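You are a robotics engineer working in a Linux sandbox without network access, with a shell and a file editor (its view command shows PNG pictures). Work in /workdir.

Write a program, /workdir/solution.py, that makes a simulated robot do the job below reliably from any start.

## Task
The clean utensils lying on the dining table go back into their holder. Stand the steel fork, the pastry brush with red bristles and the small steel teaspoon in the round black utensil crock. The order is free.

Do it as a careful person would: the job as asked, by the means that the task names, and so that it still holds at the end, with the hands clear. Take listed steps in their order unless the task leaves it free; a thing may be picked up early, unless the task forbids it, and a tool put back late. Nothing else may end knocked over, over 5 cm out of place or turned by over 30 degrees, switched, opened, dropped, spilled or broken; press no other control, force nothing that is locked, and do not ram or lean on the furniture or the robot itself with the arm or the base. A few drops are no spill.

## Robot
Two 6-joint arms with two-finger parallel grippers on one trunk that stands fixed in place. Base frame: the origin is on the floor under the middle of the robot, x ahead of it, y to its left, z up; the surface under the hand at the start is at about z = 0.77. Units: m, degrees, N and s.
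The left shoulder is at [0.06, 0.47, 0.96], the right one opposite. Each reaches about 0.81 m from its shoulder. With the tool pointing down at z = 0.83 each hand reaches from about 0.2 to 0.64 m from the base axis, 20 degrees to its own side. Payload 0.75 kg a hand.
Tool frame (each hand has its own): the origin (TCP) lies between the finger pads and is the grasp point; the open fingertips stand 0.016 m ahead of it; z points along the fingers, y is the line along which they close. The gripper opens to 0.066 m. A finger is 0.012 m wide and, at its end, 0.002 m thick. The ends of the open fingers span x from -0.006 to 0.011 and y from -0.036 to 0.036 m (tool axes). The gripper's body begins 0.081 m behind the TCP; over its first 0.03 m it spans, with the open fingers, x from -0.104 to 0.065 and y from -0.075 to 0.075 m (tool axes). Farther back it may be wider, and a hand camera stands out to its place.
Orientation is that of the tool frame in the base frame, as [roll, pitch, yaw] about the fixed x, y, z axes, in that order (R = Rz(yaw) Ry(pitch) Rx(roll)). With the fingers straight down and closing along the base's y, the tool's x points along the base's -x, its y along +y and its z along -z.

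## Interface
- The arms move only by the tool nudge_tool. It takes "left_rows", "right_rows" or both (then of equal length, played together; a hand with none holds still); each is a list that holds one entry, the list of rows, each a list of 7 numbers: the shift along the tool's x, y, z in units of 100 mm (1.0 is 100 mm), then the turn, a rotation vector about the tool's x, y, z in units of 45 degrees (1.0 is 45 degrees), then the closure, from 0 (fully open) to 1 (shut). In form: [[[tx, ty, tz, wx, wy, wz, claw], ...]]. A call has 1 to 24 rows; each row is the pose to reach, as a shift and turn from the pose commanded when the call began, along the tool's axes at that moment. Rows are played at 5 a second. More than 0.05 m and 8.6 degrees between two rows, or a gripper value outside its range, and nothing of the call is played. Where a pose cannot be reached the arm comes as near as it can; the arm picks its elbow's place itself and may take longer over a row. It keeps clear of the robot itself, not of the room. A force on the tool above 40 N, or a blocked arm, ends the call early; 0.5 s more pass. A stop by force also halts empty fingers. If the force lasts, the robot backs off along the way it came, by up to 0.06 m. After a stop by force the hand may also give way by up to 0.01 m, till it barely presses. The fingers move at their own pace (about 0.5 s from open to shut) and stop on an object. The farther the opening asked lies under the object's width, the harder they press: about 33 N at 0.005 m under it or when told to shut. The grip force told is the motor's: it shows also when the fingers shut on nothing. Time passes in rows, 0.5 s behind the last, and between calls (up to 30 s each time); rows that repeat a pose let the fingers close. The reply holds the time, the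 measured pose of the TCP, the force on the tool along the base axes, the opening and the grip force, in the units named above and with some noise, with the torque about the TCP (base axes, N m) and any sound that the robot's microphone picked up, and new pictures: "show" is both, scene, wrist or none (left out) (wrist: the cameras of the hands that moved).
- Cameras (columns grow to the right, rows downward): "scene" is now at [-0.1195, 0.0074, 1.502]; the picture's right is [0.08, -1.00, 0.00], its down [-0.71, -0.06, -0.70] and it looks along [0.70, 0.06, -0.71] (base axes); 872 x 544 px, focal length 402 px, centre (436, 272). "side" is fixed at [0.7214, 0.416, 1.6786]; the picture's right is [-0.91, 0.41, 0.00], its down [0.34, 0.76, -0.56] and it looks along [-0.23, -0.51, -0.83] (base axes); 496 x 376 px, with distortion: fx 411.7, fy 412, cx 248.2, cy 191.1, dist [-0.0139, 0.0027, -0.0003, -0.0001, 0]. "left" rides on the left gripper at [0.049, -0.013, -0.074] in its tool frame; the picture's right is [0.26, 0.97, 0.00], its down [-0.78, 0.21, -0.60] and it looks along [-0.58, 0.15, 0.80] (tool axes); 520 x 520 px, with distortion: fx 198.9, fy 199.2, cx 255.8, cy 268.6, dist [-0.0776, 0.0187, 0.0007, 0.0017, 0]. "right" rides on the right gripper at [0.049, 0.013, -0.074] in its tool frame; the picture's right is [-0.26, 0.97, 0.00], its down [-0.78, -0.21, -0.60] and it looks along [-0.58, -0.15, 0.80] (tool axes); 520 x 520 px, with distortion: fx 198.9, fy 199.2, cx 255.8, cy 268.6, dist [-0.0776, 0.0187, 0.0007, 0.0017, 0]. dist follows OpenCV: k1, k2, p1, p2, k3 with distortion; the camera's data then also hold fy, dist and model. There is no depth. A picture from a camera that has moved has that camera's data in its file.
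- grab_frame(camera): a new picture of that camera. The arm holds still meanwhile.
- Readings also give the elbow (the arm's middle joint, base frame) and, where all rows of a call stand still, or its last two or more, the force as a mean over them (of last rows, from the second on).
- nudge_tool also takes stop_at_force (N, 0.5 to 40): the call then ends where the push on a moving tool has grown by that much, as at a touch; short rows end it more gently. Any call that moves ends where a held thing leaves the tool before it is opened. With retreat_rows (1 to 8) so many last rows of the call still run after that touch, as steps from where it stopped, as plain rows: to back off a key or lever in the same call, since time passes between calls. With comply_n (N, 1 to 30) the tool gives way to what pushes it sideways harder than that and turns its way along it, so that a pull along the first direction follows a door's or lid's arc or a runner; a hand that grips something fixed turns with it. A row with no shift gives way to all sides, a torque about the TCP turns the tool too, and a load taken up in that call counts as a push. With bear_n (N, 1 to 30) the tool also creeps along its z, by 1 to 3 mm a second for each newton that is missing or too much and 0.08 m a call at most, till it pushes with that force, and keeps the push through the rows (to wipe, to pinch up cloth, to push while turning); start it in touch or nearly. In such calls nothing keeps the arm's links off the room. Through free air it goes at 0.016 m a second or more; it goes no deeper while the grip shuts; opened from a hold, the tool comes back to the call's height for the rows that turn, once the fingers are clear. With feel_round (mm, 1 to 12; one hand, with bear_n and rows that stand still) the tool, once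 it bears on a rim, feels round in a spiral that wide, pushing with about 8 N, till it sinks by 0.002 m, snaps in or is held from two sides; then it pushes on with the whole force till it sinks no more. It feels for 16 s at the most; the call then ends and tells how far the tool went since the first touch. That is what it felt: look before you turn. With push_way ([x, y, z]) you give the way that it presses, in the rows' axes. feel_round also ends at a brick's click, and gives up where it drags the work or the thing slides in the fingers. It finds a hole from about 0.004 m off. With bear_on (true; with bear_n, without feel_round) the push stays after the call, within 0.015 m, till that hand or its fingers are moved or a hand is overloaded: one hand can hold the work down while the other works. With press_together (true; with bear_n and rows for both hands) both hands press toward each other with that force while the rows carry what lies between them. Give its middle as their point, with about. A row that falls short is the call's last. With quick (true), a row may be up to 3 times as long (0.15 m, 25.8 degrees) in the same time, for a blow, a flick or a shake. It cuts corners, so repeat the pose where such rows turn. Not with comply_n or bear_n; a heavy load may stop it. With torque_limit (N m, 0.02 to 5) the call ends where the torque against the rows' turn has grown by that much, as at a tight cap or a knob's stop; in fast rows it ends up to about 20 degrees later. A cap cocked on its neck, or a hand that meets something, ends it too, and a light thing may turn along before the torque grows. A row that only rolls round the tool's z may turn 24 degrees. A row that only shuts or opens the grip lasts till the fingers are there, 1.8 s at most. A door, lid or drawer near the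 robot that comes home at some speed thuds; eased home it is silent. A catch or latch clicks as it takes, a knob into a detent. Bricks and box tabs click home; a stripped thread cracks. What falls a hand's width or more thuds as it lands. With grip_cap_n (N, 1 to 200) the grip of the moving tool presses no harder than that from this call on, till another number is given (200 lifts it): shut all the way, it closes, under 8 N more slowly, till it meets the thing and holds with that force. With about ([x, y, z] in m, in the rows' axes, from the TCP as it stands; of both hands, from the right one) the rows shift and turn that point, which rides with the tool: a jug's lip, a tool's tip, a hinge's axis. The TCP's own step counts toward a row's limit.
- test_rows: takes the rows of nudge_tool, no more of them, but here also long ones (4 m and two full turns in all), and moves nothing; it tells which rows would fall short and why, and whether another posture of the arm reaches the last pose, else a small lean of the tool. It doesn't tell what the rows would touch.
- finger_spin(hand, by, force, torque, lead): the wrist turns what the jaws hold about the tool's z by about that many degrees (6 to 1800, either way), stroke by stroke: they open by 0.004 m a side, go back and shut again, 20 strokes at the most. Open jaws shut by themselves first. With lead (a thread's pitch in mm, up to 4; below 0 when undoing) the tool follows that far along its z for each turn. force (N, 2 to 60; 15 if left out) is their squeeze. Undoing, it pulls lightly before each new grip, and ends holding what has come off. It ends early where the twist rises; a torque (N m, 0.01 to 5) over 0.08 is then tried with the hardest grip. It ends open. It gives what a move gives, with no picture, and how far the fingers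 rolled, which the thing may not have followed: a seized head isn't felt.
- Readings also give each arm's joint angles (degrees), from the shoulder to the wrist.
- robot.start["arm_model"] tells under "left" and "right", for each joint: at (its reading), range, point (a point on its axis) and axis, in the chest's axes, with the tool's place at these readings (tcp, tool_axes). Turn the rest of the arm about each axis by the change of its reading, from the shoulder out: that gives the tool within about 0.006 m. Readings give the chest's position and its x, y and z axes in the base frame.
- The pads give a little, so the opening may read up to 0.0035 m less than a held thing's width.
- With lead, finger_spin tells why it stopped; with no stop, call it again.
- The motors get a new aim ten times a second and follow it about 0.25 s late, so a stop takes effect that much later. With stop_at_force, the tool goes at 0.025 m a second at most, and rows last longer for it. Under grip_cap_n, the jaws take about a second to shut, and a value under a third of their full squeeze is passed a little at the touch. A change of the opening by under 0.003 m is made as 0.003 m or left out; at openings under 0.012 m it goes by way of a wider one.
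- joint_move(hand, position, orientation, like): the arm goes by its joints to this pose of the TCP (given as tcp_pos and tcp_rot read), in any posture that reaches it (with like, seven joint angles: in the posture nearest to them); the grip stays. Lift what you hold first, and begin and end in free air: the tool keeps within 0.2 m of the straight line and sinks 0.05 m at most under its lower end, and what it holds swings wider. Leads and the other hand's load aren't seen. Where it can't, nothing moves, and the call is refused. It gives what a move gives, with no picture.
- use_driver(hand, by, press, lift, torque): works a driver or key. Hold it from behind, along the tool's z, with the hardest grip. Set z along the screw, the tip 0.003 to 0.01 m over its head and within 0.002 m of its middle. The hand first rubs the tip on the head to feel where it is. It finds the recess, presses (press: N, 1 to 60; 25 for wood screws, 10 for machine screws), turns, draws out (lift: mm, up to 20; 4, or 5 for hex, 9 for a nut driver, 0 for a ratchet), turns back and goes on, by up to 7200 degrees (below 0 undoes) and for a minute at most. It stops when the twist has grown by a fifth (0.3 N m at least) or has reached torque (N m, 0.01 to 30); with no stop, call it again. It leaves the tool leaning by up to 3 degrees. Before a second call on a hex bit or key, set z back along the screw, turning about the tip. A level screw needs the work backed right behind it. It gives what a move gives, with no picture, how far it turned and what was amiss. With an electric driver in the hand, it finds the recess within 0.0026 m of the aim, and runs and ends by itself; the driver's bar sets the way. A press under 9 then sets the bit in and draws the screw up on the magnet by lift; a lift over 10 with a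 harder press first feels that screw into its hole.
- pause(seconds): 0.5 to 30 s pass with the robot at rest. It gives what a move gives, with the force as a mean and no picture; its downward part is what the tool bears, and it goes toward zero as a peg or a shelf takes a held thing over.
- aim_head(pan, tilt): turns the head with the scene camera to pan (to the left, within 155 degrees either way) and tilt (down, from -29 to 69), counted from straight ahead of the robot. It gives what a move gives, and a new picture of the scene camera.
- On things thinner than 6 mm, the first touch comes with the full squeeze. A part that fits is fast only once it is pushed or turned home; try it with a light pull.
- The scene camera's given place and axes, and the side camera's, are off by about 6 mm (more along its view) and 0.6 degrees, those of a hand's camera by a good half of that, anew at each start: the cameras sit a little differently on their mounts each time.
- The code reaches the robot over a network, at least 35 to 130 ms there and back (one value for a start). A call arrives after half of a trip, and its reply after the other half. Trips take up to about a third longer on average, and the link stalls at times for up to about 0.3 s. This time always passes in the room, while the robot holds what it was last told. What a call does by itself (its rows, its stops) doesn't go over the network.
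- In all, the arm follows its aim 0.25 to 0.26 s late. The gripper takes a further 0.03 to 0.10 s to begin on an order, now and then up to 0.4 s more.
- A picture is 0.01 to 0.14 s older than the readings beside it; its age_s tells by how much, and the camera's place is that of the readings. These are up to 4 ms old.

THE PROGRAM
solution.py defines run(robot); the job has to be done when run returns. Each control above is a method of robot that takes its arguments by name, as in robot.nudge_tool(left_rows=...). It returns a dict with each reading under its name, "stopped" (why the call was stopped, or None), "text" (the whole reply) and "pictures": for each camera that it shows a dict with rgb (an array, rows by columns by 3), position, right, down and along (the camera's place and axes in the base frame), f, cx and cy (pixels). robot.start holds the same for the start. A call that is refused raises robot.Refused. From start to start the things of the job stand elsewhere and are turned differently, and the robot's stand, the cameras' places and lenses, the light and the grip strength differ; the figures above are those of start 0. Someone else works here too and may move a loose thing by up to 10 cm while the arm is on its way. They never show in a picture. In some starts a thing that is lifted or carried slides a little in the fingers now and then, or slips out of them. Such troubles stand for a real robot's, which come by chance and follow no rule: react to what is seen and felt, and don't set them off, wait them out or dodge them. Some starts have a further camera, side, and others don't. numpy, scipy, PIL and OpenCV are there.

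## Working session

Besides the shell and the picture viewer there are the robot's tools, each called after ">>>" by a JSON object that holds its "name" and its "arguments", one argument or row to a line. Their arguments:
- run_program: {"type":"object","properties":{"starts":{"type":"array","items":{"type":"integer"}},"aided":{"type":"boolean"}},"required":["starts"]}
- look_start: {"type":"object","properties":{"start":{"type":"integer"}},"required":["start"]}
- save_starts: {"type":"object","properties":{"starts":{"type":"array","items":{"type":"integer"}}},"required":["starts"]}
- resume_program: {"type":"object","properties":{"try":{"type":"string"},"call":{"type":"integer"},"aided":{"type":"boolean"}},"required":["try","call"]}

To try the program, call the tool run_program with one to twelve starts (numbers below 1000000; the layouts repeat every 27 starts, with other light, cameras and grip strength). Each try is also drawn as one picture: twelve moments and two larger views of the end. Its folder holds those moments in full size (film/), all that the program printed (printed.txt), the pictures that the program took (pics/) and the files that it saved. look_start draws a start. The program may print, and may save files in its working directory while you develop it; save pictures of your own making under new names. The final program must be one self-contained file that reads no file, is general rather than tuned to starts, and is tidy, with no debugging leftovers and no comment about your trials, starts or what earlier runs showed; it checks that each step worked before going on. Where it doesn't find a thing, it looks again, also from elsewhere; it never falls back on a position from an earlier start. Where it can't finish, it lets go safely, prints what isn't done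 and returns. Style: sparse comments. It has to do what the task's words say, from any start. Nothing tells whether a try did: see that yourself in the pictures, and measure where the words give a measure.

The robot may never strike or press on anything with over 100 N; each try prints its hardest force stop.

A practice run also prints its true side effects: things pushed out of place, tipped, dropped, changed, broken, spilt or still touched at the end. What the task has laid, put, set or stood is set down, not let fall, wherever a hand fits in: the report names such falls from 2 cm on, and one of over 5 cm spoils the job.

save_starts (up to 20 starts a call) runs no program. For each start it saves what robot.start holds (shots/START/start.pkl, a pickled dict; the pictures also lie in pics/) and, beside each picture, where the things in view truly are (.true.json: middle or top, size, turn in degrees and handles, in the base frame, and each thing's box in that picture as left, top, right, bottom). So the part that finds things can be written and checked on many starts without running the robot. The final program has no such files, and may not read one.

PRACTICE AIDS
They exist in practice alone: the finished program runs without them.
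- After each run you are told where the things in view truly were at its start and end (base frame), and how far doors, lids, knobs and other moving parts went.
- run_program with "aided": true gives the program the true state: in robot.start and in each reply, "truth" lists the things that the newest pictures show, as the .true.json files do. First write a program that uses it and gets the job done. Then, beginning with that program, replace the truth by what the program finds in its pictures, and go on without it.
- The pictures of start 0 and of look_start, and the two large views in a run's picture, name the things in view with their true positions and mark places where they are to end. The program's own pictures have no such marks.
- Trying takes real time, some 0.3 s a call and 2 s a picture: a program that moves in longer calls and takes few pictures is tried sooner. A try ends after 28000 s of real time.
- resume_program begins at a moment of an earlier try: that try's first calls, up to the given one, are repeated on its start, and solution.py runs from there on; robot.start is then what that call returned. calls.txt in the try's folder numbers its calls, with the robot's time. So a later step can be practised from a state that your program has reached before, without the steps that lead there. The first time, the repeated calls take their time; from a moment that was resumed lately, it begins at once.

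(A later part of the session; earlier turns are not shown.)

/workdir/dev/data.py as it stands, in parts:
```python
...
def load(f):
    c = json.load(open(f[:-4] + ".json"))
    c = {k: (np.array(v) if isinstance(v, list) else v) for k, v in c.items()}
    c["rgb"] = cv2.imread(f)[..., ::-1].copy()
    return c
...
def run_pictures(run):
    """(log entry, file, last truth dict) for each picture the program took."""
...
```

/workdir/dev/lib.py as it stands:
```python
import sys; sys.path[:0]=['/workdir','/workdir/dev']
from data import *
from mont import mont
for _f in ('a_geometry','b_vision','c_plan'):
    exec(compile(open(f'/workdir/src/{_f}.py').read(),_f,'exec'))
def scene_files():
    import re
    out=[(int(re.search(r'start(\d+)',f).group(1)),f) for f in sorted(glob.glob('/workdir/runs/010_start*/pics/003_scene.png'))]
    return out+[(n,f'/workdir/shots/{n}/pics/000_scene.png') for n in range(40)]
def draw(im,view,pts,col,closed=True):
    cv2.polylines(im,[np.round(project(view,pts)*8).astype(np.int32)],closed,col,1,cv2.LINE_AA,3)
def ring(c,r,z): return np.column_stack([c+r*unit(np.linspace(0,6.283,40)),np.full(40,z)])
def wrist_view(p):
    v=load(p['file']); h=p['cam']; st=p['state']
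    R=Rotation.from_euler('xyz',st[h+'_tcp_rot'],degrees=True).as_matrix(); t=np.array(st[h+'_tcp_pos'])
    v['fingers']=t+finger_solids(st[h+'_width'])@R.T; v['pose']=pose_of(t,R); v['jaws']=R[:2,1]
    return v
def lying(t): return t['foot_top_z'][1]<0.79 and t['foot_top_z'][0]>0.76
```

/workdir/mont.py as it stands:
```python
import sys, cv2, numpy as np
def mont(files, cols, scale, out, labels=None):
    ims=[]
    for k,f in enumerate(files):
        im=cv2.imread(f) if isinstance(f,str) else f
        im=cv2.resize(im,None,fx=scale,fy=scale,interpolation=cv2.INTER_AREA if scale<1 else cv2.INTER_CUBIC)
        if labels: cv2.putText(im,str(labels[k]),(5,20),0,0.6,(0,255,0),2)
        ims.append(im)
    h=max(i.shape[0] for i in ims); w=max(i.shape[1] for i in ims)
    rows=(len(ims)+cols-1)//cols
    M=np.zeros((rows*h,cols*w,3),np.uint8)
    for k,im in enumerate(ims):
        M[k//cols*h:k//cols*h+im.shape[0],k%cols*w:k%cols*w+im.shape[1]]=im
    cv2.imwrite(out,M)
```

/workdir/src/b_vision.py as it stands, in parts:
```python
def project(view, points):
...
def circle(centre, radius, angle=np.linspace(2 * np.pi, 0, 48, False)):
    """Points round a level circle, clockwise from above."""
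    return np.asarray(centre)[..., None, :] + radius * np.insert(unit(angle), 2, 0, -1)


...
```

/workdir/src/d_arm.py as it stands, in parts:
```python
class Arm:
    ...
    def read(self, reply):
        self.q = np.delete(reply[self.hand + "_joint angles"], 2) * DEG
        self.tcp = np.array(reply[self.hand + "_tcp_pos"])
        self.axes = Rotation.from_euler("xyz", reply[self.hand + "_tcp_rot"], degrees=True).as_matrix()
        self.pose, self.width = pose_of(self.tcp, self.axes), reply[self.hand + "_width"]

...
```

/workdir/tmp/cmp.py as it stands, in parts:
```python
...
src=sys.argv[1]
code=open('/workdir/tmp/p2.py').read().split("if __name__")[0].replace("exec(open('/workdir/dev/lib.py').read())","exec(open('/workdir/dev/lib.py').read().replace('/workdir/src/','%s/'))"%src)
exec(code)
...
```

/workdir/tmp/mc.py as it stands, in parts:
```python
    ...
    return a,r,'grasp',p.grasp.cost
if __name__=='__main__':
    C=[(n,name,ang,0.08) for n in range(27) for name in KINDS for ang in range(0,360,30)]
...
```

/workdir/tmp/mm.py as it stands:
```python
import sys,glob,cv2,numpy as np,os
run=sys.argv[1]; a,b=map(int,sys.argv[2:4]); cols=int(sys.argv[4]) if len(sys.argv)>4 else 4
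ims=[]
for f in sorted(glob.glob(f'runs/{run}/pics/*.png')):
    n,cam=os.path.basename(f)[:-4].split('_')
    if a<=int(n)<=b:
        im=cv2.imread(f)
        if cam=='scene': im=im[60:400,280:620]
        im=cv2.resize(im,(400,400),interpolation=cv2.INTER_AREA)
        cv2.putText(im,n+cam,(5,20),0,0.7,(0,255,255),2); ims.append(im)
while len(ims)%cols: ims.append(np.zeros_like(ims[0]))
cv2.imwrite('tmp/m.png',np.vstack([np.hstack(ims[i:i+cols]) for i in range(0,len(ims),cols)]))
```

View /workdir/tmp/m.png

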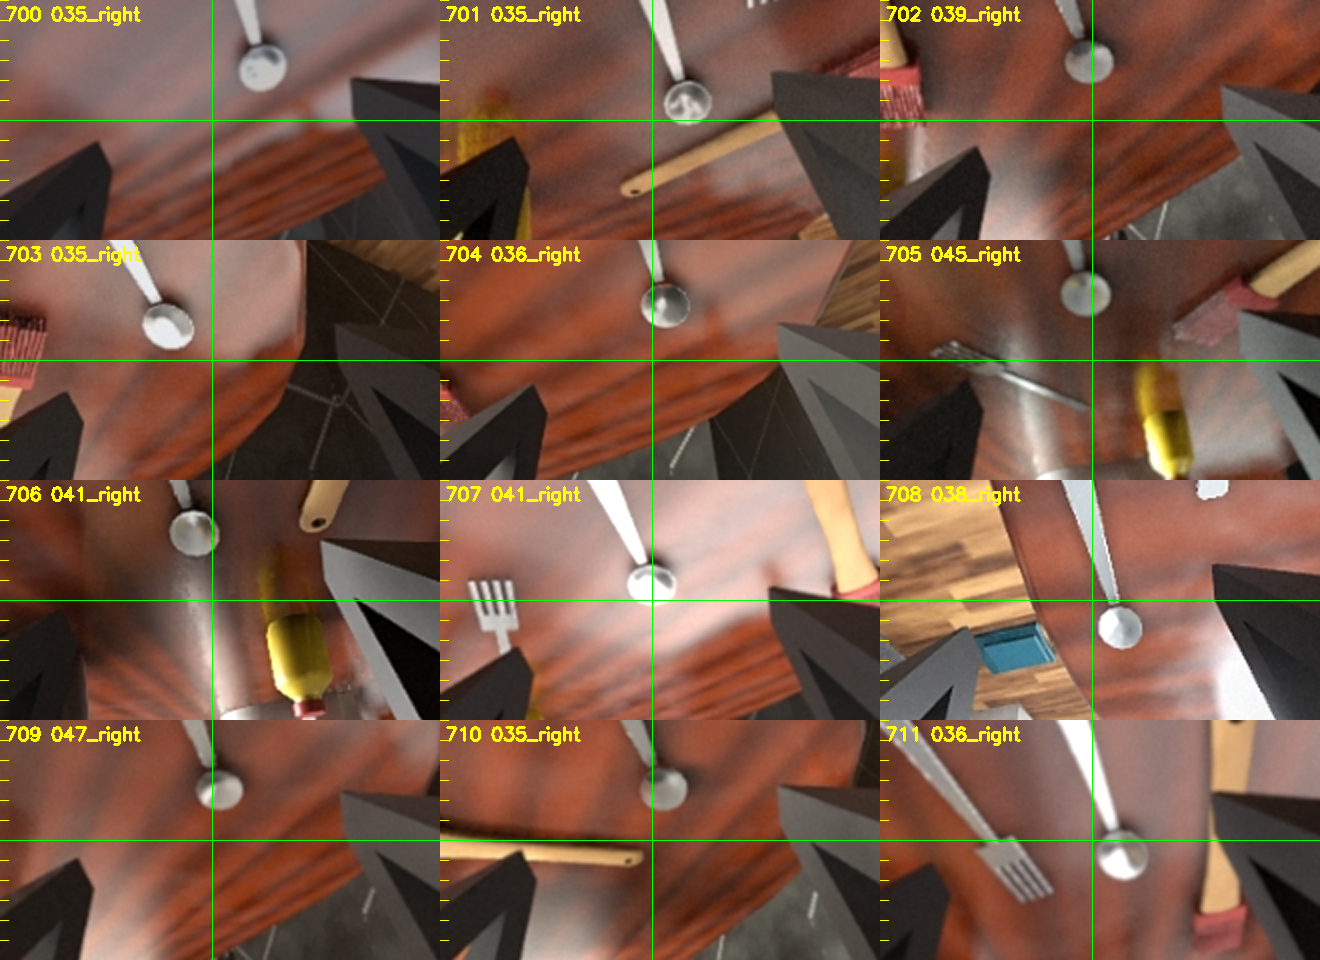

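```bash
cd /workdir && cat > tmp/ft.py <<'E'
exec(open('/workdir/dev/lib.py').read())
import json
def tool_view(f,cam):
    v=load(f)
    s=1 if cam=='right' else -1
    B=np.array([v['right'],v['down'],v['along']])
    T=np.array([[-0.26*s,0.97,0],[-0.78,-0.21*s,-0.60],[-0.58,-0.15*s,0.80]])
    u,_,vt=np.linalg.svd(T); T=u@vt
    return dict(v,position=np.array([0.049,0.013*s,-0.074]),right=T[0],down=T[1],along=T[2])
if __name__=='__main__':
  ims=[]
  for n in range(700,712):
    for cam in ('right',):
        fs=sorted(glob.glob(f'runs/051_start{n}/pics/*_{cam}.png'))
        f=fs[1]; v=tool_view(f,cam)
        im=cv2.imread(f)
        c=im[170:290,150:370]
        c=cv2.resize(c,None,fx=2,fy=2,interpolation=cv2.INTER_CUBIC)
        for y in (-0.033,0.033):
            for x in (-0.006,0.006):
                p=(project(v,np.array([x,y,0.016]))-[150,170]+0.25)*2
                cv2.circle(c,tuple(int(a) for a in p),2,(0,255,0),-1)
        cv2.putText(c,f'{n} {v["f"]} {v["cx"]} {v["cy"]}',(5,20),0,0.6,(0,255,255),2)
        ims.append(c)
  cv2.imwrite('tmp/m.png',np.vstack([np.hstack(ims[i:i+3]) for i in range(0,12,3)]))
E
python3 tmp/ft.py
python3 - <<'E'
import pickle,numpy as np
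from scipy.spatial.transform import Rotation as Ro
np.set_printoptions(precision=4,suppress=True)
for n in range(8):
    s=pickle.load(open(f'/workdir/shots/{n}/start.pkl','rb'))
    for h in ('right',):
        R=Ro.from_euler('xyz',s[h+'_tcp_rot'],degrees=True).as_matrix(); v=s['pictures'][h]
        print(n,(np.array(v['position'])-s[h+'_tcp_pos'])@R, np.array(v['along'])@R, np.array(v['right'])@R,v['f'],v['cx'],v['cy'])
E
```

```text
0 [ 0.0482  0.0121 -0.0753] [-0.5764 -0.1515  0.803 ] [-0.2548  0.967  -0.0005] 198.9 255.8 268.6
1 [ 0.0487  0.0123 -0.0751] [-0.5762 -0.1542  0.8026] [-0.2581  0.9661  0.0001] 198.9 255.8 268.6
2 [ 0.0481  0.0136 -0.0749] [-0.5763 -0.1536  0.8026] [-0.2563  0.9667  0.001 ] 198.9 255.8 268.6
3 [ 0.0489  0.0124 -0.0749] [-0.5782 -0.1533  0.8014] [-0.2553  0.9668  0.0007] 198.9 255.8 268.6
4 [ 0.048   0.013  -0.0746] [-0.5769 -0.1527  0.8024] [-0.2565  0.9665 -0.0006] 198.9 255.8 268.6
5 [ 0.0479  0.0131 -0.0752] [-0.5772 -0.1516  0.8024] [-0.2541  0.9672  0.    ] 198.9 255.8 268.6
6 [ 0.0477  0.0133 -0.0748] [-0.5765 -0.1532  0.8025] [-0.2559  0.9667  0.0007] 198.9 255.8 268.6
7 [ 0.0487  0.0135 -0.0748] [-0.5767 -0.1525  0.8027] [-0.2558  0.9667 -0.0001] 198.9 255.8 268.6
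```

View /workdir/tmp/m.png

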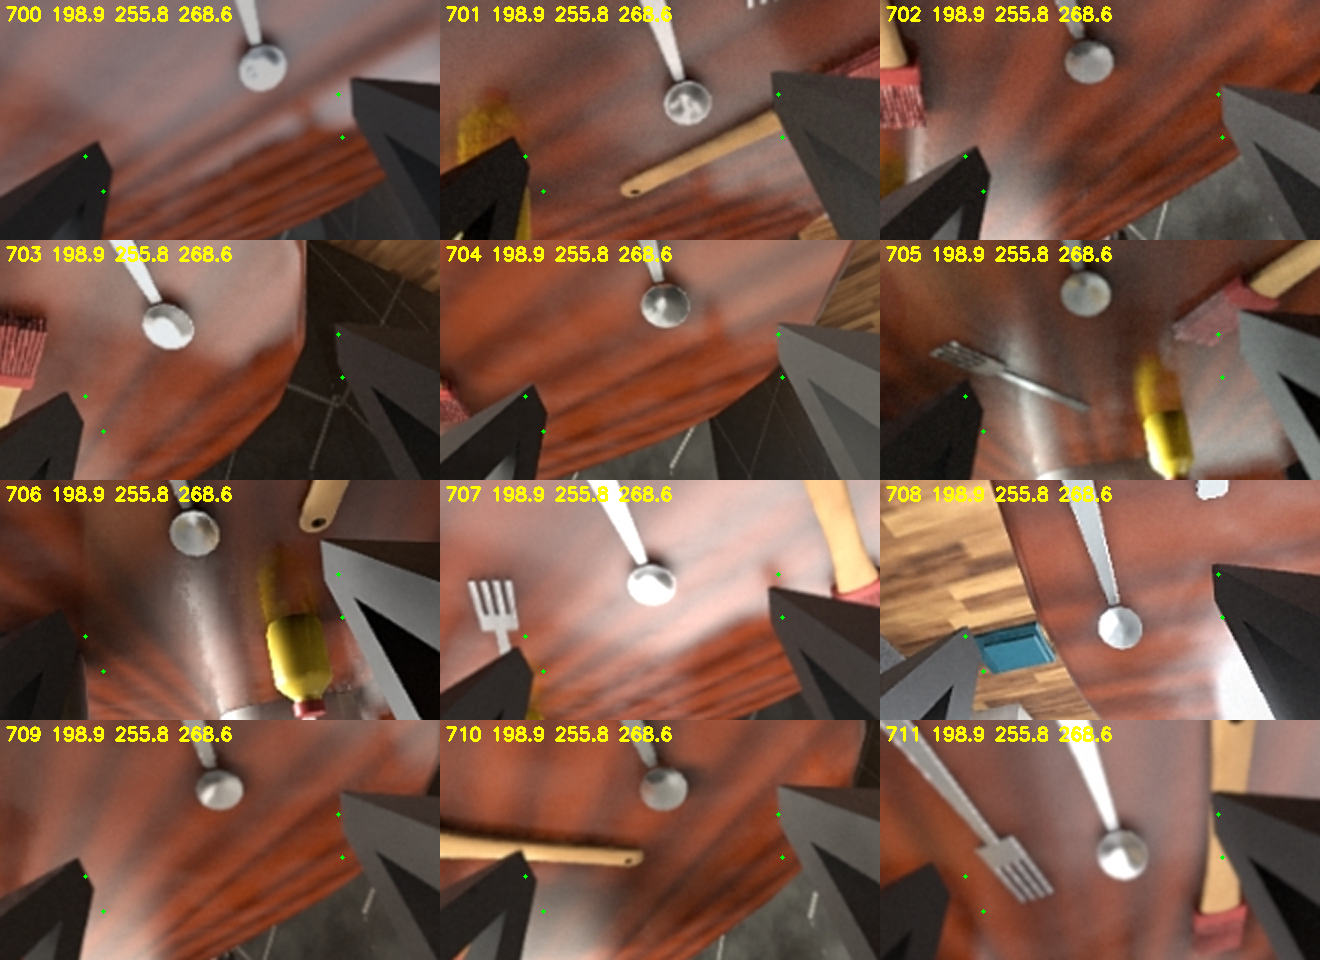

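```bash
cd /workdir && python3 - <<'E'
import glob,cv2,numpy as np,os
run='051_start703'
ims=[]
for f in sorted(glob.glob(f'runs/{run}/pics/*_scene.png'))[1:]:
    n=os.path.basename(f)[:3]
    im=cv2.imread(f)[100:380,320:600]
    cv2.putText(im,n,(5,20),0,0.7,(0,255,255),2); ims.append(im)
cols=5
while len(ims)%cols: ims.append(np.zeros_like(ims[0]))
cv2.imwrite('tmp/m.png',np.vstack([np.hstack(ims[i:i+cols]) for i in range(0,len(ims),cols)]))
E
ls runs/051_start703/pics/*.png | sed 's/.*\///; s/.png//' | tr '\n' ' '; echo; grep -v "nudge_tool$" runs/051_start703/calls.txt | tr '\n' ';' | cut -c1-3500
```

```text
000_left 000_right 000_scene 000_side 003_scene 006_left 008_left 015_left 031_scene 035_right 038_right 046_right 054_scene 056_right 059_right 069_scene 072_right 074_right 081_right 100_scene 102_right 105_right 111_right 118_scene 120_right 121_scene 123_right 131_scene 135_left 137_left 144_left 162_scene 164_right 166_right 173_right 182_scene 185_right 187_right 195_right 209_scene 211_right 215_right 220_right 224_right 229_right 232_scene 234_right 237_scene 239_right 242_scene 244_right 246_right 252_right 260_right 274_scene 276_right 280_right 284_right 289_right 291_right 296_right 304_scene 306_right 307_scene 309_right 320_scene 322_right 326_right 330_right 335_right 
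1 1.9 s joint_move;2 3.7 s joint_move;3 4.9 s aim_head;5 12.6 s grab_frame;7 16.0 s grab_frame;13 22.3 s grab_frame;24 45.6 s joint_move;25 46.7 s aim_head;28 56.5 s grab_frame;30 60.8 s grab_frame;37 69.0 s grab_frame;43 86.4 s grab_frame;45 89.6 s grab_frame;47 91.8 s grab_frame;53 111.1 s joint_move;54 112.2 s aim_head;56 121.8 s grab_frame;58 125.4 s grab_frame;64 131.8 s grab_frame;78 166.8 s joint_move;79 167.8 s aim_head;81 175.9 s grab_frame;83 179.8 s grab_frame;89 186.4 s grab_frame;94 200.7 s grab_frame;96 205.1 s grab_frame;97 205.5 s grab_frame;99 207.5 s grab_frame;105 224.8 s joint_move;106 225.8 s aim_head;109 239.3 s grab_frame;111 242.4 s grab_frame;118 251.3 s grab_frame;132 294.1 s joint_move;133 295.2 s aim_head;135 303.3 s grab_frame;137 306.3 s grab_frame;143 313.9 s grab_frame;150 333.8 s joint_move;151 334.9 s aim_head;154 347.8 s grab_frame;156 351.2 s grab_frame;163 358.9 s grab_frame;175 387.1 s joint_move;176 388.2 s aim_head;178 394.3 s grab_frame;180 400.1 s joint_move;182 404.1 s grab_frame;184 409.7 s joint_move;186 414.3 s grab_frame;188 420.8 s joint_move;190 423.8 s grab_frame;192 428.6 s joint_move;194 434.5 s grab_frame;196 441.0 s joint_move;197 442.1 s aim_head;199 450.7 s grab_frame;201 457.4 s joint_move;202 458.5 s aim_head;204 467.4 s grab_frame;206 474.3 s joint_move;207 475.4 s aim_head;209 483.8 s grab_frame;211 487.3 s grab_frame;217 493.6 s grab_frame;224 503.3 s grab_frame;236 528.5 s joint_move;237 529.6 s aim_head;239 535.8 s grab_frame;241 541.7 s joint_move;243 545.8 s grab_frame;245 551.4 s joint_move;247 556.1 s grab_frame;249 562.3 s joint_move;251 567.2 s grab_frame;253 570.5 s grab_frame;258 576.1 s grab_frame;265 599.3 s grab_frame;267 602.3 s grab_frame;268 602.5 s grab_frame;270 604.7 s grab_frame;277 620.3 s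 joint_move;280 630.8 s joint_move;281 631.9 s aim_head;283 637.7 s grab_frame;285 643.6 s joint_move;287 647.5 s grab_frame;289 653.0 s joint_move;291 657.6 s grab_frame;293 663.8 s joint_move;295 666.8 s grab_frame;297 671.3 s joint_move;
```

View /workdir/tmp/m.png

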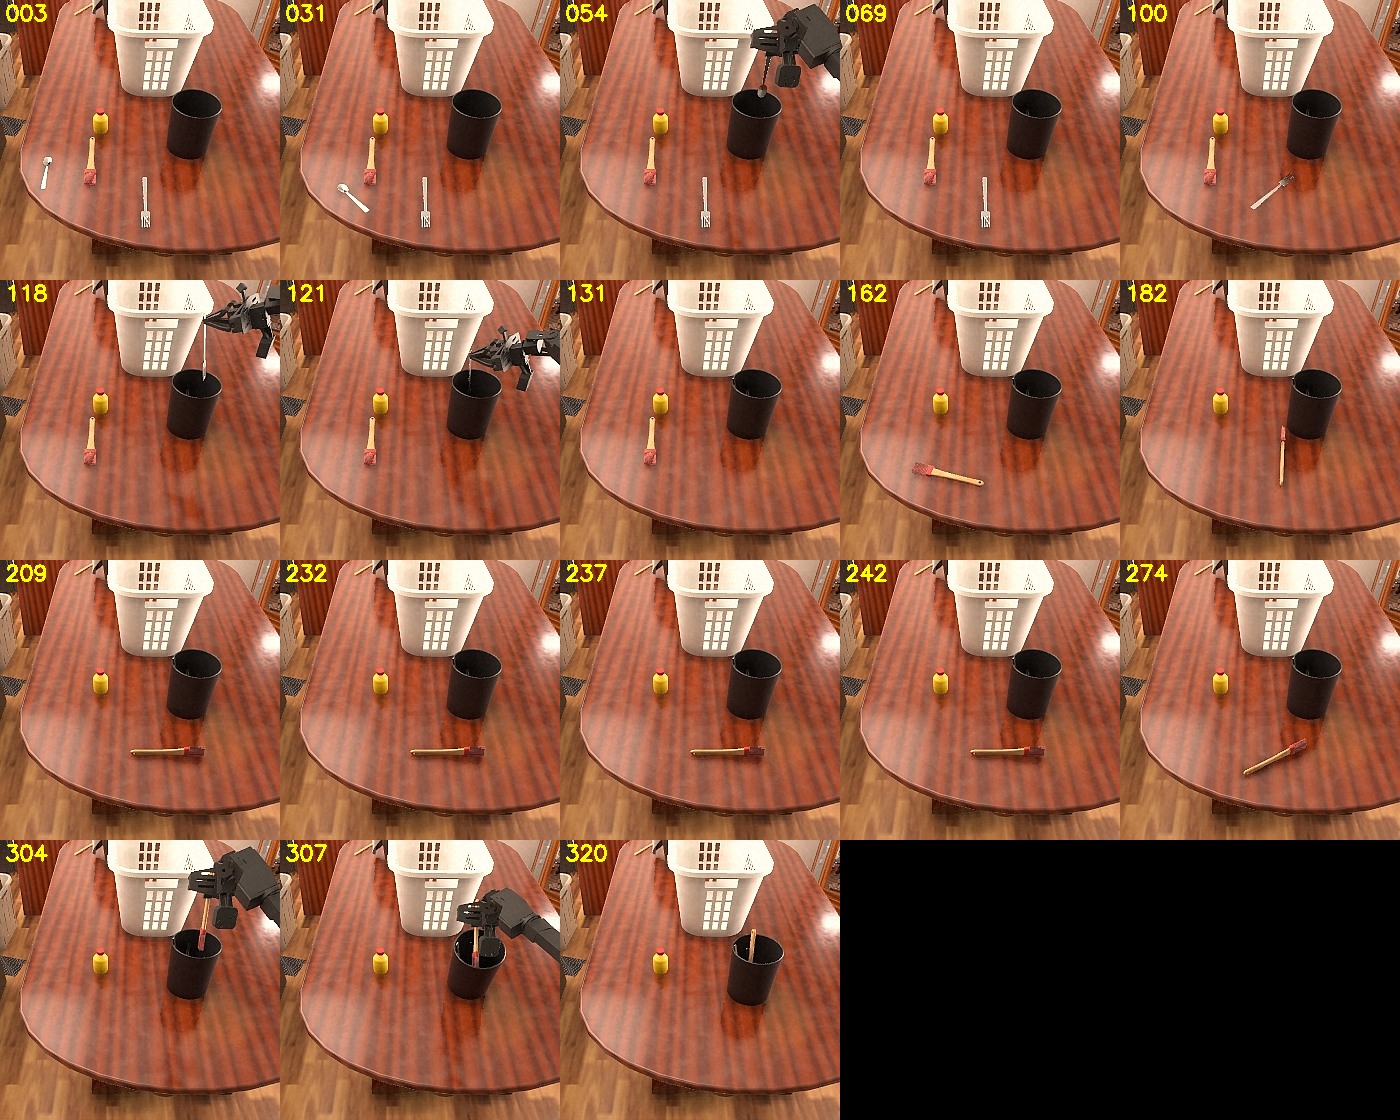

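```bash
cd /workdir && python3 tmp/mm.py 051_start703 244 326 5
```

```text
(no output)
```

View /workdir/tmp/m.png

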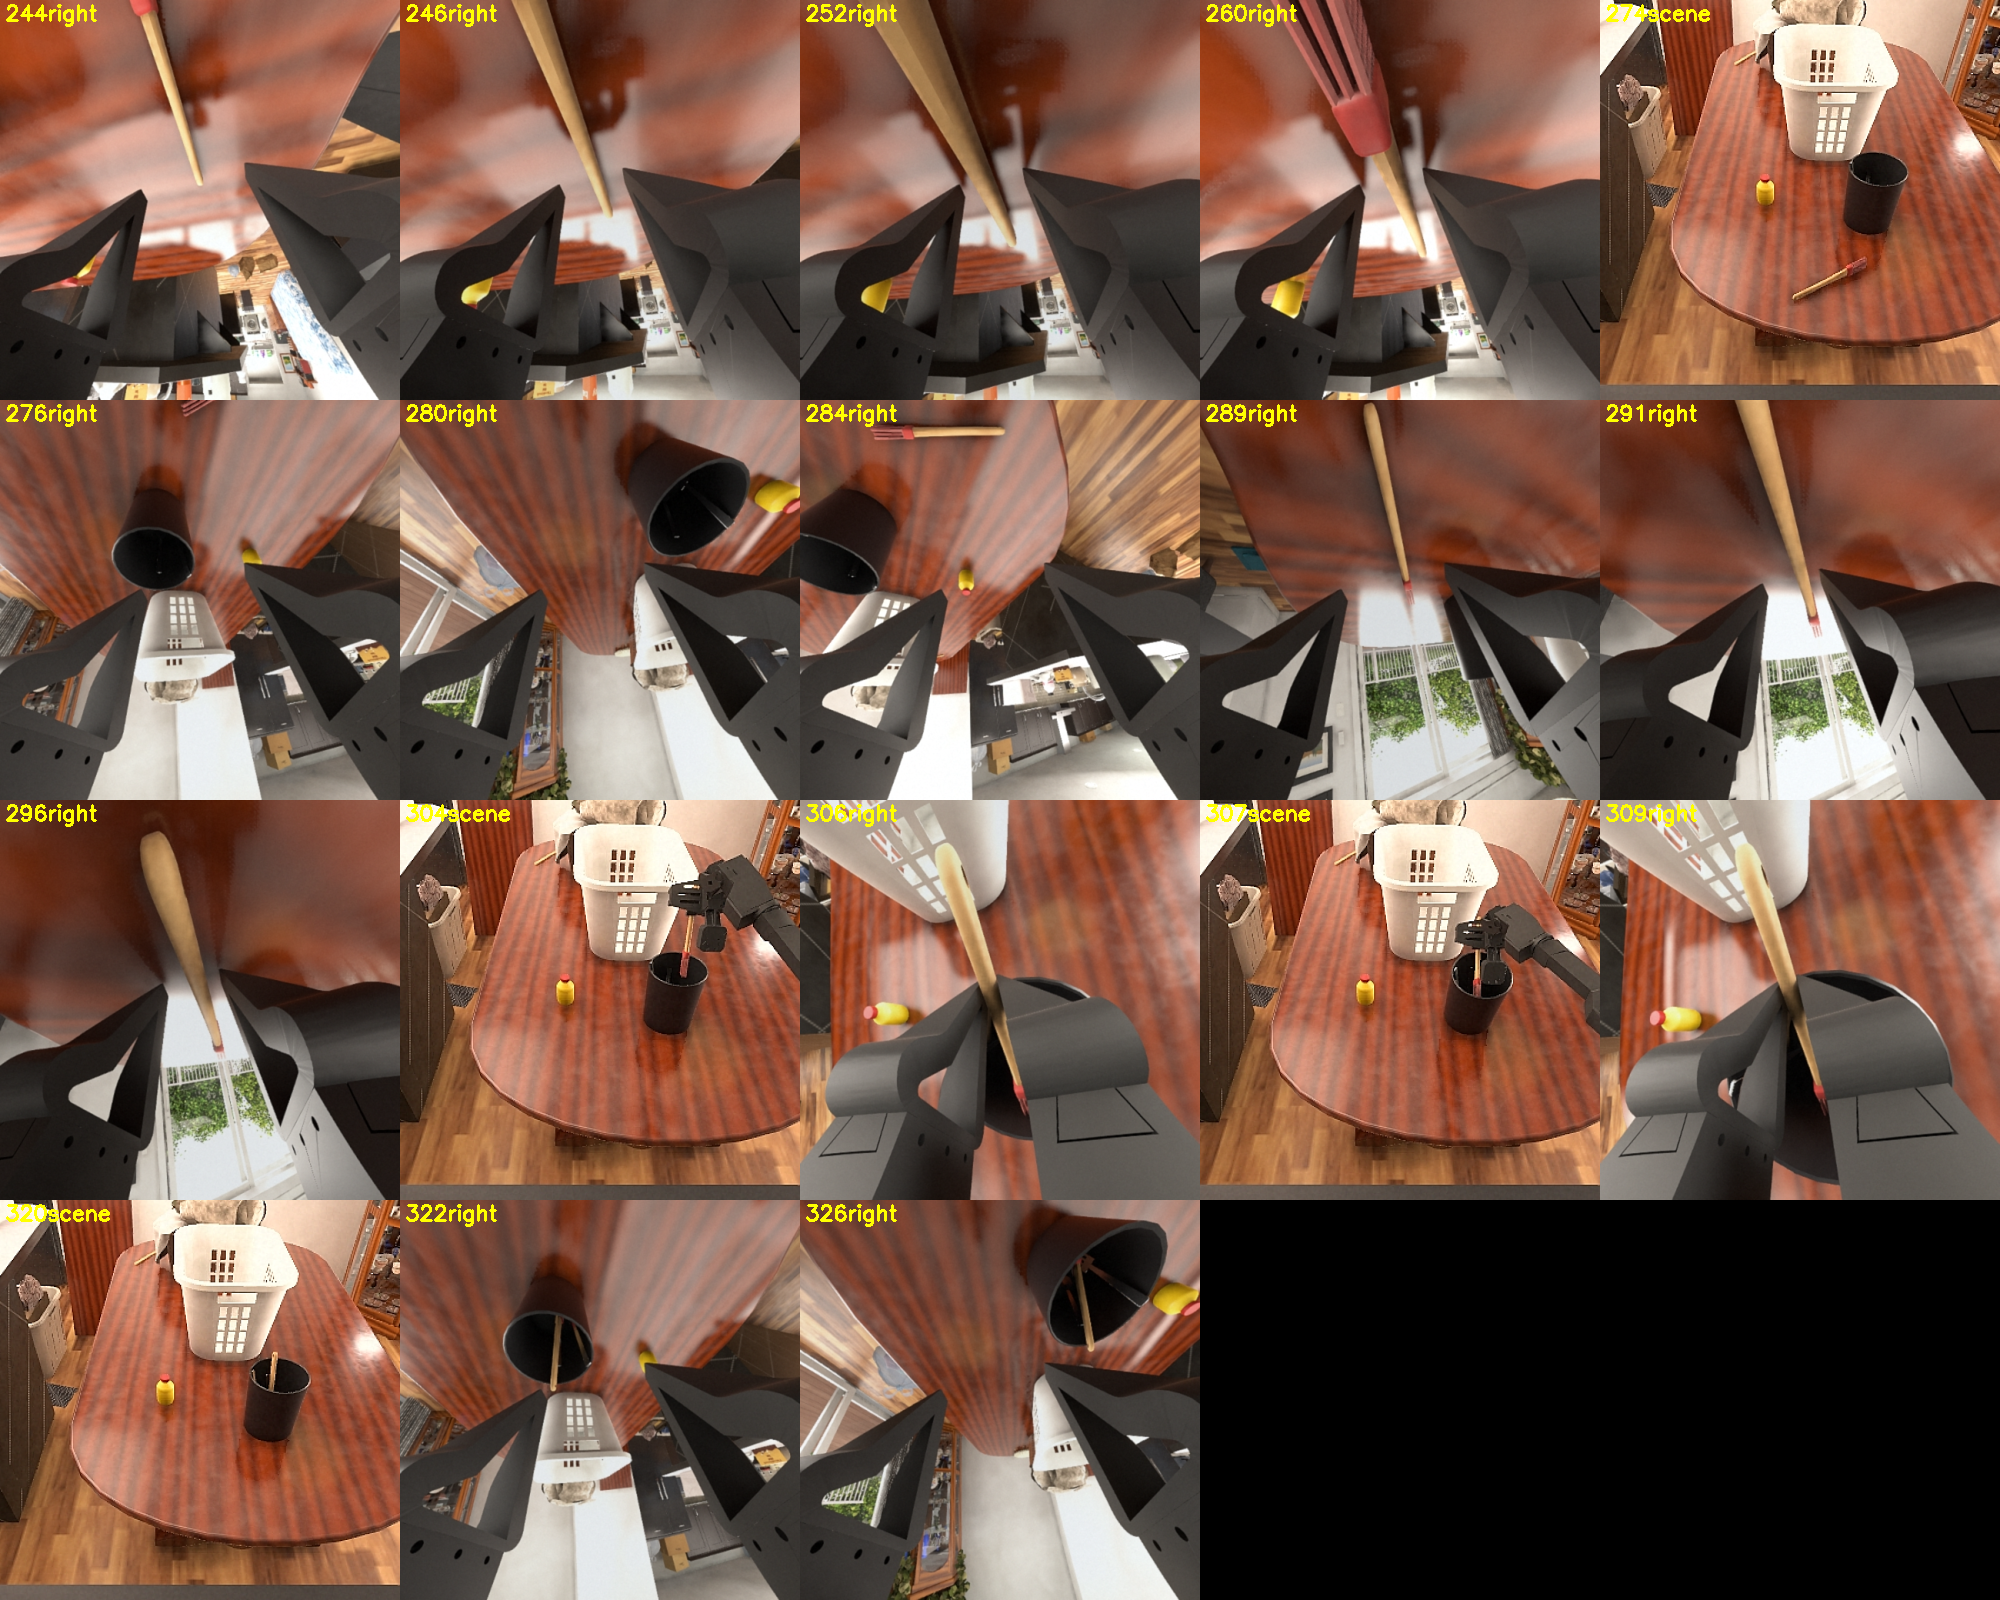

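```bash
cd /workdir && cat runs/051_start703/printed.txt; sed -n 258,282p runs/051_start703/calls.txt; for n in 700 701 702 704 705 706 707 708 709 711; do echo == $n; cat runs/051_start$n/printed.txt; done; python3 - <<'E'
import json
for n in (291,296,306,309):
    print(n,json.load(open(f'/workdir/runs/051_start703/pics/{n}_right.json')))
E
```

```text
pastry brush: stopped in row 5 (right hand): the held thing left the tool
pastry brush: it is not where it was seen
pastry brush: it is not where it was seen
pastry brush: it is not where it was seen
Not done: the pastry brush is not to be seen.
258 576.1 s grab_frame
259 577.6 s nudge_tool
260 579.9 s nudge_tool
261 584.8 s nudge_tool
262 589.6 s nudge_tool
263 594.4 s nudge_tool
264 599.2 s nudge_tool
265 599.3 s grab_frame
266 602.2 s nudge_tool
267 602.3 s grab_frame
268 602.5 s grab_frame
269 604.6 s nudge_tool
270 604.7 s grab_frame
271 606.0 s nudge_tool
272 608.0 s nudge_tool
273 611.9 s nudge_tool
274 613.5 s nudge_tool
275 617.9 s nudge_tool
276 619.1 s nudge_tool
277 620.3 s joint_move
278 625.1 s nudge_tool
279 629.9 s nudge_tool
280 630.8 s joint_move
281 631.9 s aim_head
282 637.6 s nudge_tool
== 700
The teaspoon, the fork and the pastry brush are in the crock.
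== 701
teaspoon: it is no longer there
The teaspoon, the fork and the pastry brush are in the crock.
== 702
The teaspoon, the fork and the pastry brush are in the crock.
== 704
teaspoon: stopped in row 8 (right hand): the held thing left the tool
fork: it is no longer there
fork: stopped in row 7 (right hand): the held thing left the tool
pastry brush: stopped in row 8 (right hand): the held thing left the tool
The teaspoon, the fork and the pastry brush are in the crock.
== 705
teaspoon: it is no longer there
fork: stopped in row 9 (right hand): the held thing left the tool
fork: stopped in row 7 (right hand): the held thing left the tool
The teaspoon, the fork and the pastry brush are in the crock.
== 706
The teaspoon, the fork and the pastry brush are in the crock.
== 707
The teaspoon, the fork and the pastry brush are in the crock.
== 708
fork: stopped in row 7 (right hand): the held thing left the tool
pastry brush: stopped in row 8 (right hand): the held thing left the tool
pastry brush: stopped in row 10 (right hand): the held thing left the tool
The teaspoon, the fork and the pastry brush are in the crock.
== 709
teaspoon: it is no longer there
pastry brush: stopped in row 8 (left hand): the held thing left the tool
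pastry brush: stopped in row 8 (left hand): the held thing left the tool
pastry brush: stopped in row 8 (left hand): the held thing left the tool
The teaspoon, the fork and the pastry brush are in the crock.
== 711
The teaspoon, the fork and the pastry brush are in the crock.
291 {'position': [0.4142, -0.045, 0.8574], 'right': [0.9458, 0.2997, 0.1252], 'down': [0.0152, -0.4258, 0.9046], 'along': [0.3244, -0.8537, -0.4074], 'f': 198.9, 'cx': 255.8, 'cy': 268.6, 'fy': 199.2, 'dist': [-0.0776, 0.0187, 0.0007, 0.0017, 0], 'model': 'radial', 'age_s': 0.043}
296 {'position': [0.4066, -0.0295, 0.8306], 'right': [0.9442, 0.3049, 0.1249], 'down': [0.0172, -0.4243, 0.9054], 'along': [0.329, -0.8526, -0.406], 'f': 198.9, 'cx': 255.8, 'cy': 268.6, 'fy': 199.2, 'dist': [-0.0776, 0.0187, 0.0007, 0.0017, 0], 'model': 'radial', 'age_s': 0.035}
306 {'position': [0.6917, -0.2639, 1.0882], 'right': [-0.1904, -0.9659, -0.1756], 'down': [-0.9735, 0.2088, -0.0931], 'along': [0.1266, 0.1533, -0.98], 'f': 198.9, 'cx': 255.8, 'cy': 268.6, 'fy': 199.2, 'dist': [-0.0776, 0.0187, 0.0007, 0.0017, 0], 'model': 'radial', 'age_s': 0.016}
309 {'position': [0.7005, -0.265, 1.0584], 'right': [-0.1776, -0.9665, -0.185], 'down': [-0.972, 0.2016, -0.1204], 'along': [0.1537, 0.1586, -0.9753], 'f': 198.9, 'cx': 255.8, 'cy': 268.6, 'fy': 199.2, 'dist': [-0.0776, 0.0187, 0.0007, 0.0017, 0], 'model': 'radial', 'age_s': 0.043}
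```

```bash
cd /workdir && python3 - <<'E'
import cv2,numpy as np
ims=[]
for n in (304,307,320):
    im=cv2.imread(f'runs/051_start703/pics/{n}_scene.png')[100:300,440:600]
    ims.append(cv2.resize(im,None,fx=3,fy=3,interpolation=cv2.INTER_CUBIC))
cv2.imwrite('tmp/m.png',np.hstack(ims))
E
cat dev/harness.py; cat build.sh; grep -n "note(\|debug_look(" src/*.py
```

```text
import pickle, time, traceback
_TRACE = open("trace.txt", "w")
_LOG = []


def trace(*a):
    print(*a, file=_TRACE, flush=True)


def note(what, *a):
    def f(x):
        if isinstance(x, dict): return "{" + " ".join(k[:2] + f(v) for k, v in x.items()) + "}"
        if isinstance(x, Lying): return "(%.3f %.3f y%.0f s%.2f)" % (*x.middle, wrap(x.yaw) / DEG, x.score)
        if isinstance(x, Hold): return "%s in%.1f b%.0f" % (x.name[:2], x.inset * 1000, x.angle / DEG)
        if isinstance(x, Grasp): return "%s c%.1f %s %s op%.0f sl%.0f" % (x.hand[0], x.cost, f(x.pose), f(x.hold), x.opening * 1000, x.slack * 1000)
        if isinstance(x, Release): return "c%.1f %s foot%s head%s" % (x.cost, f(x.pose), np.round(x.foot * 1000), np.round(x.upper * 1000))
        if isinstance(x, (Plan, Rake)): return " ".join(map(f, x))
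        if isinstance(x, np.ndarray) and len(x) == 6: return "[%.4f %.4f %.4f h%.0f t%.0f]" % (*x[:3], *wrap(x[3:5]) / DEG)
        if isinstance(x, np.ndarray): return str(np.round(x, 4))
        if isinstance(x, (float, np.floating)): return "%.4f" % x
        return str(x)
    _LOG[-1].setdefault("data", {})[what] = [_plain(x) for x in a]
    trace("#", what, *map(f, a))


def debug_look(arm):
    arm.look()


def _plain(x):
    if isinstance(x, tuple) and hasattr(x, "_fields"): return {k: _plain(v) for k, v in x._asdict().items()}
    if isinstance(x, dict): return {k: _plain(v) for k, v in x.items()}
    return x


class _Proxy:
    Refused = None

    def __init__(self, robot):
        self._r, self.start, self.Refused, self.n = robot, robot.start, robot.Refused, 0
        self.job = None

    def __getattr__(self, name):
        def call(**kw):
            t = time.time()
            r = getattr(self._r, name)(**kw)
            self.n += 1
            stack = [f.name for f in traceback.extract_stack()[:-1]]
            where = ">".join(stack[stack.index("run") + 1:]) if "run" in stack else ""
            where = where.replace("run>", "").replace(">sweep>play", "").replace(">_logged_move>follow", "").replace(">play", "").replace("step>", "")
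            arms = {h: dict(aim=a.aim, way=a.way.copy(), bias=a.bias.copy(), opening=a.opening) for h, a in _JOB[0].arms.items()}
            for v in r.get("pictures", {}).values():
                v["truth"] = r.get("truth")
            _LOG.append(dict(n=self.n, name=name, where=where, kw=kw, arms=arms, todo=list(_JOB[0].todo), reply={k: v for k, v in r.items() if k != "pictures"}))
            hand = "left" if "left_rows" in kw else "right" if "right_rows" in kw else kw.get("hand")
            if hand:
                R = Rotation.from_euler("xyz", r[hand + "_tcp_rot"], degrees=True).as_matrix()
                p = pose_of(np.array(r[hand + "_tcp_pos"]), R)
                trace(self.n, where, hand[0], "t%.0f" % r["clock"], "rows", len(kw.get(hand + "_rows", [[]])[0]), "[%.4f %.4f %.4f] h%.0f t%.1f l%.1f" % (*p[:3], *p[3:] / DEG),
                      "F%.0f" % norm(np.array(r[hand + "_wrist_force"])), "w%.4f g%.0f" % (r[hand + "_width"], r[hand + "_grip_force"]),
                      r["stopped"] or "", r.get("sound", ""), "%.1fs" % (time.time() - t))
            else:
                T = r.get("truth") or []
                T = T["things"] if isinstance(T, dict) else T
                trace(self.n, where, name, kw, "; ".join("%s %s y%.0f z%s" % (x["name"][:2], x["centre"], x["yaw"], x["foot_top_z"]) for x in T if x["name"] in _JOB[0].todo[:1] or (x["name"] in KINDS and x["centre"][2] > 0.79)), "%.1fs" % (time.time() - t))
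            return r
        return call


_JOB, _run, _init, _move = [], run, Job.__init__, Arm.follow


def _job_init(self, robot):
    _init(self, robot)
    _JOB.append(self)


def _logged_move(self, knots, *a, **k):
    _move(self, knots, *a, **k)
    q = knots[-1]
    e = (self.pose - pose_of(*forward(self.hand, q)[:2]))
    _LOG[-1].update(goal=q, end_aim=self.aim, hand=self.hand)
    trace("      miss mm", np.round(e[:3] * 1000, 1), "deg", np.round(wrap(e[3:]) / DEG, 1))


Job.__init__, Arm.follow = _job_init, _logged_move


def run(robot):
    try:
        _run(_Proxy(robot))
    finally:
        pickle.dump(_LOG, open("log.pkl", "wb"))
#!/bin/sh
cd /workdir
cat src/a_geometry.py src/b_vision.py src/c_plan.py src/d_arm.py src/e_job.py > solution.py
for f in "$@"; do cat dev/$f.py >> solution.py; done
python3 -m py_compile solution.py && wc -l solution.py
src/e_job.py:43:        note("survey", room.crock, room.lying, score)
src/e_job.py:56:            note("search", spot, found)
src/e_job.py:69:        note("sight", seen)
src/e_job.py:79:        note("closely", best)
src/e_job.py:118:        note("refit", best)
src/e_job.py:138:            note("touch", ahead, aside, arm.pose[2] - goal[2])
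src/e_job.py:177:        note("fetch", rake, arm.load.hold)
src/e_job.py:182:        debug_look(arm)
src/e_job.py:185:        debug_look(arm)
src/e_job.py:195:        note("crock", crock, score)
src/e_job.py:206:        note("release", way, arm.load.hold)
src/e_job.py:225:                note("rim", rim)
src/e_job.py:246:            debug_look(arm)
src/e_job.py:263:        note("plan", step and step._replace(**{"angles": None} if isinstance(step, Plan) else {}))
```

View /workdir/tmp/m.png

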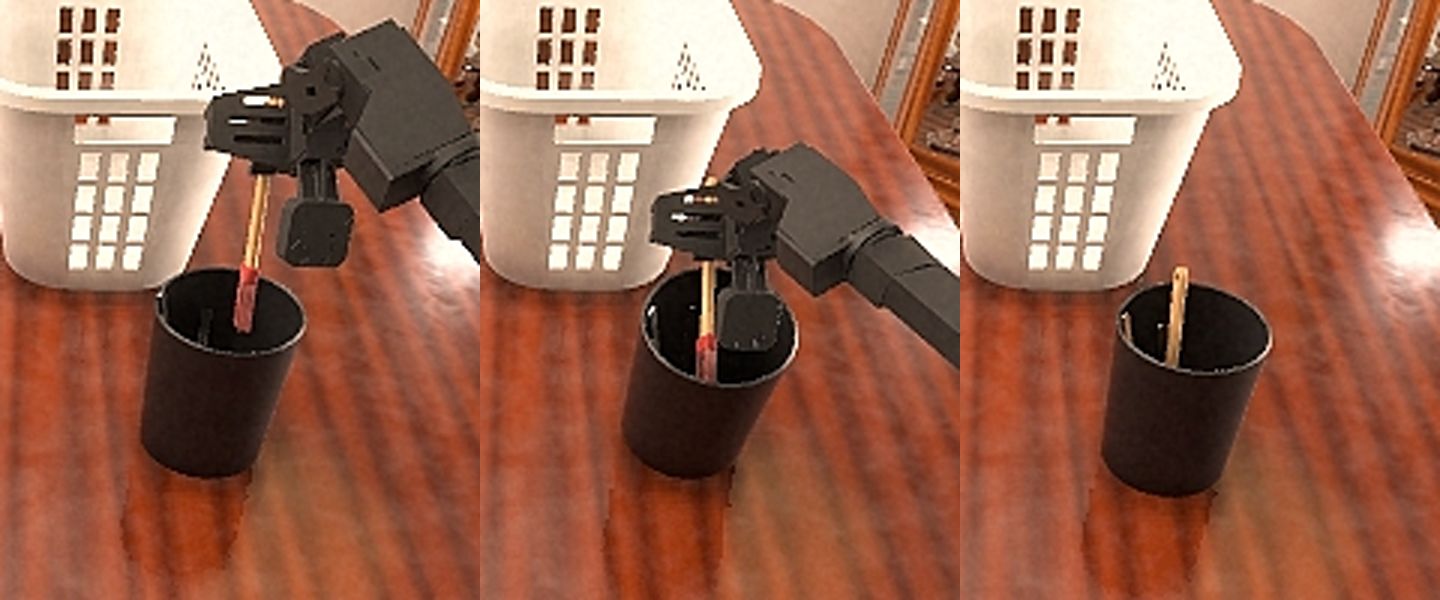

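```bash
cd /workdir && ls runs/*/log.pkl | sed 's/_start.*//' | uniq -c | tr '\n' ' '; cat > tmp/fm.py <<'E'
exec(open('/workdir/dev/lib.py').read())
runs=sorted(glob.glob('runs/04[0-4]*'))[:60:10]
ims=[]
for r in runs:
    P=[p for p in run_pictures(r) if p['cam']!='scene' and 'pick' in p['where']]
    for p in P[:2]:
        v=wrist_view(p); im=cv2.resize(v['rgb'][...,::-1],None,fx=2,fy=2,interpolation=cv2.INTER_CUBIC)
        for F in v['fingers']:
            F=F.reshape(2,2,3,3)
            pts=np.array([F[1,1,1],F[1,1,0],F[1,0,0],F[0,0,0],F[0,0,1]])
            pts=np.vstack([np.linspace(a,b,12) for a,b in zip(pts,pts[1:])])
            for u in project(v,pts): cv2.circle(im,tuple(int(a*2+0.5) for a in u),1,(0,255,0),-1)
        ims.append(im[330:830,200:840])
cv2.imwrite('tmp/m.png',np.vstack([np.hstack(ims[i:i+3]) for i in range(0,9,3)]))
E
python3 tmp/fm.py
```

```text
      1 runs/003       1 runs/004       1 runs/005       1 runs/006       1 runs/007       1 runs/008       1 runs/009       1 runs/011       1 runs/012       8 runs/013       4 runs/014       6 runs/015       8 runs/016       1 runs/020       1 runs/021       1 runs/022       1 runs/023       8 runs/024       1 runs/025       1 runs/026       1 runs/027       1 runs/028      12 runs/029      12 runs/030      12 runs/031      12 runs/032      12 runs/033       1 runs/035      12 runs/036       1 runs/037      12 runs/038       6 runs/039      12 runs/040       1 runs/042       1 runs/043       1 runs/044       1 runs/045       1 runs/046       6 runs/047       4 runs/048       2 runs/049       4 runs/050 Traceback (most recent call last):
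  File "/workdir/tmp/fm.py", line 5, in <module>
    P=[p for p in run_pictures(r) if p['cam']!='scene' and 'pick' in p['where']]
                  ~~~~~~~~~~~~^^^
  File "/workdir/dev/data.py", line 15, in run_pictures
    L = pickle.load(open(run + '/log.pkl', 'rb'))
                    ~~~~^^^^^^^^^^^^^^^^^^^^^^^^
FileNotFoundError: [Errno 2] No such file or directory: 'runs/041_start608/log.pkl'
```

View /workdir/tmp/m.png

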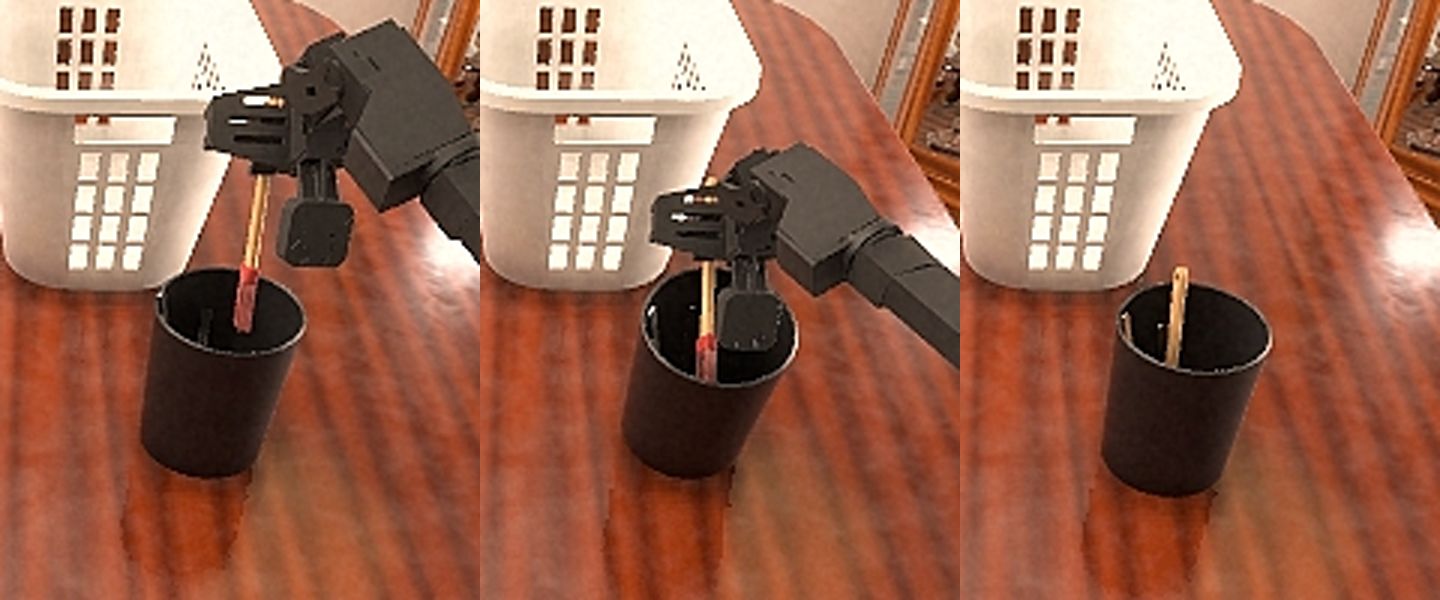

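```bash
cd /workdir && sed -i "s#runs=.*#runs=sorted(glob.glob('runs/040*'))[:6]#" tmp/fm.py && python3 tmp/fm.py
```

```text
(no output)
```

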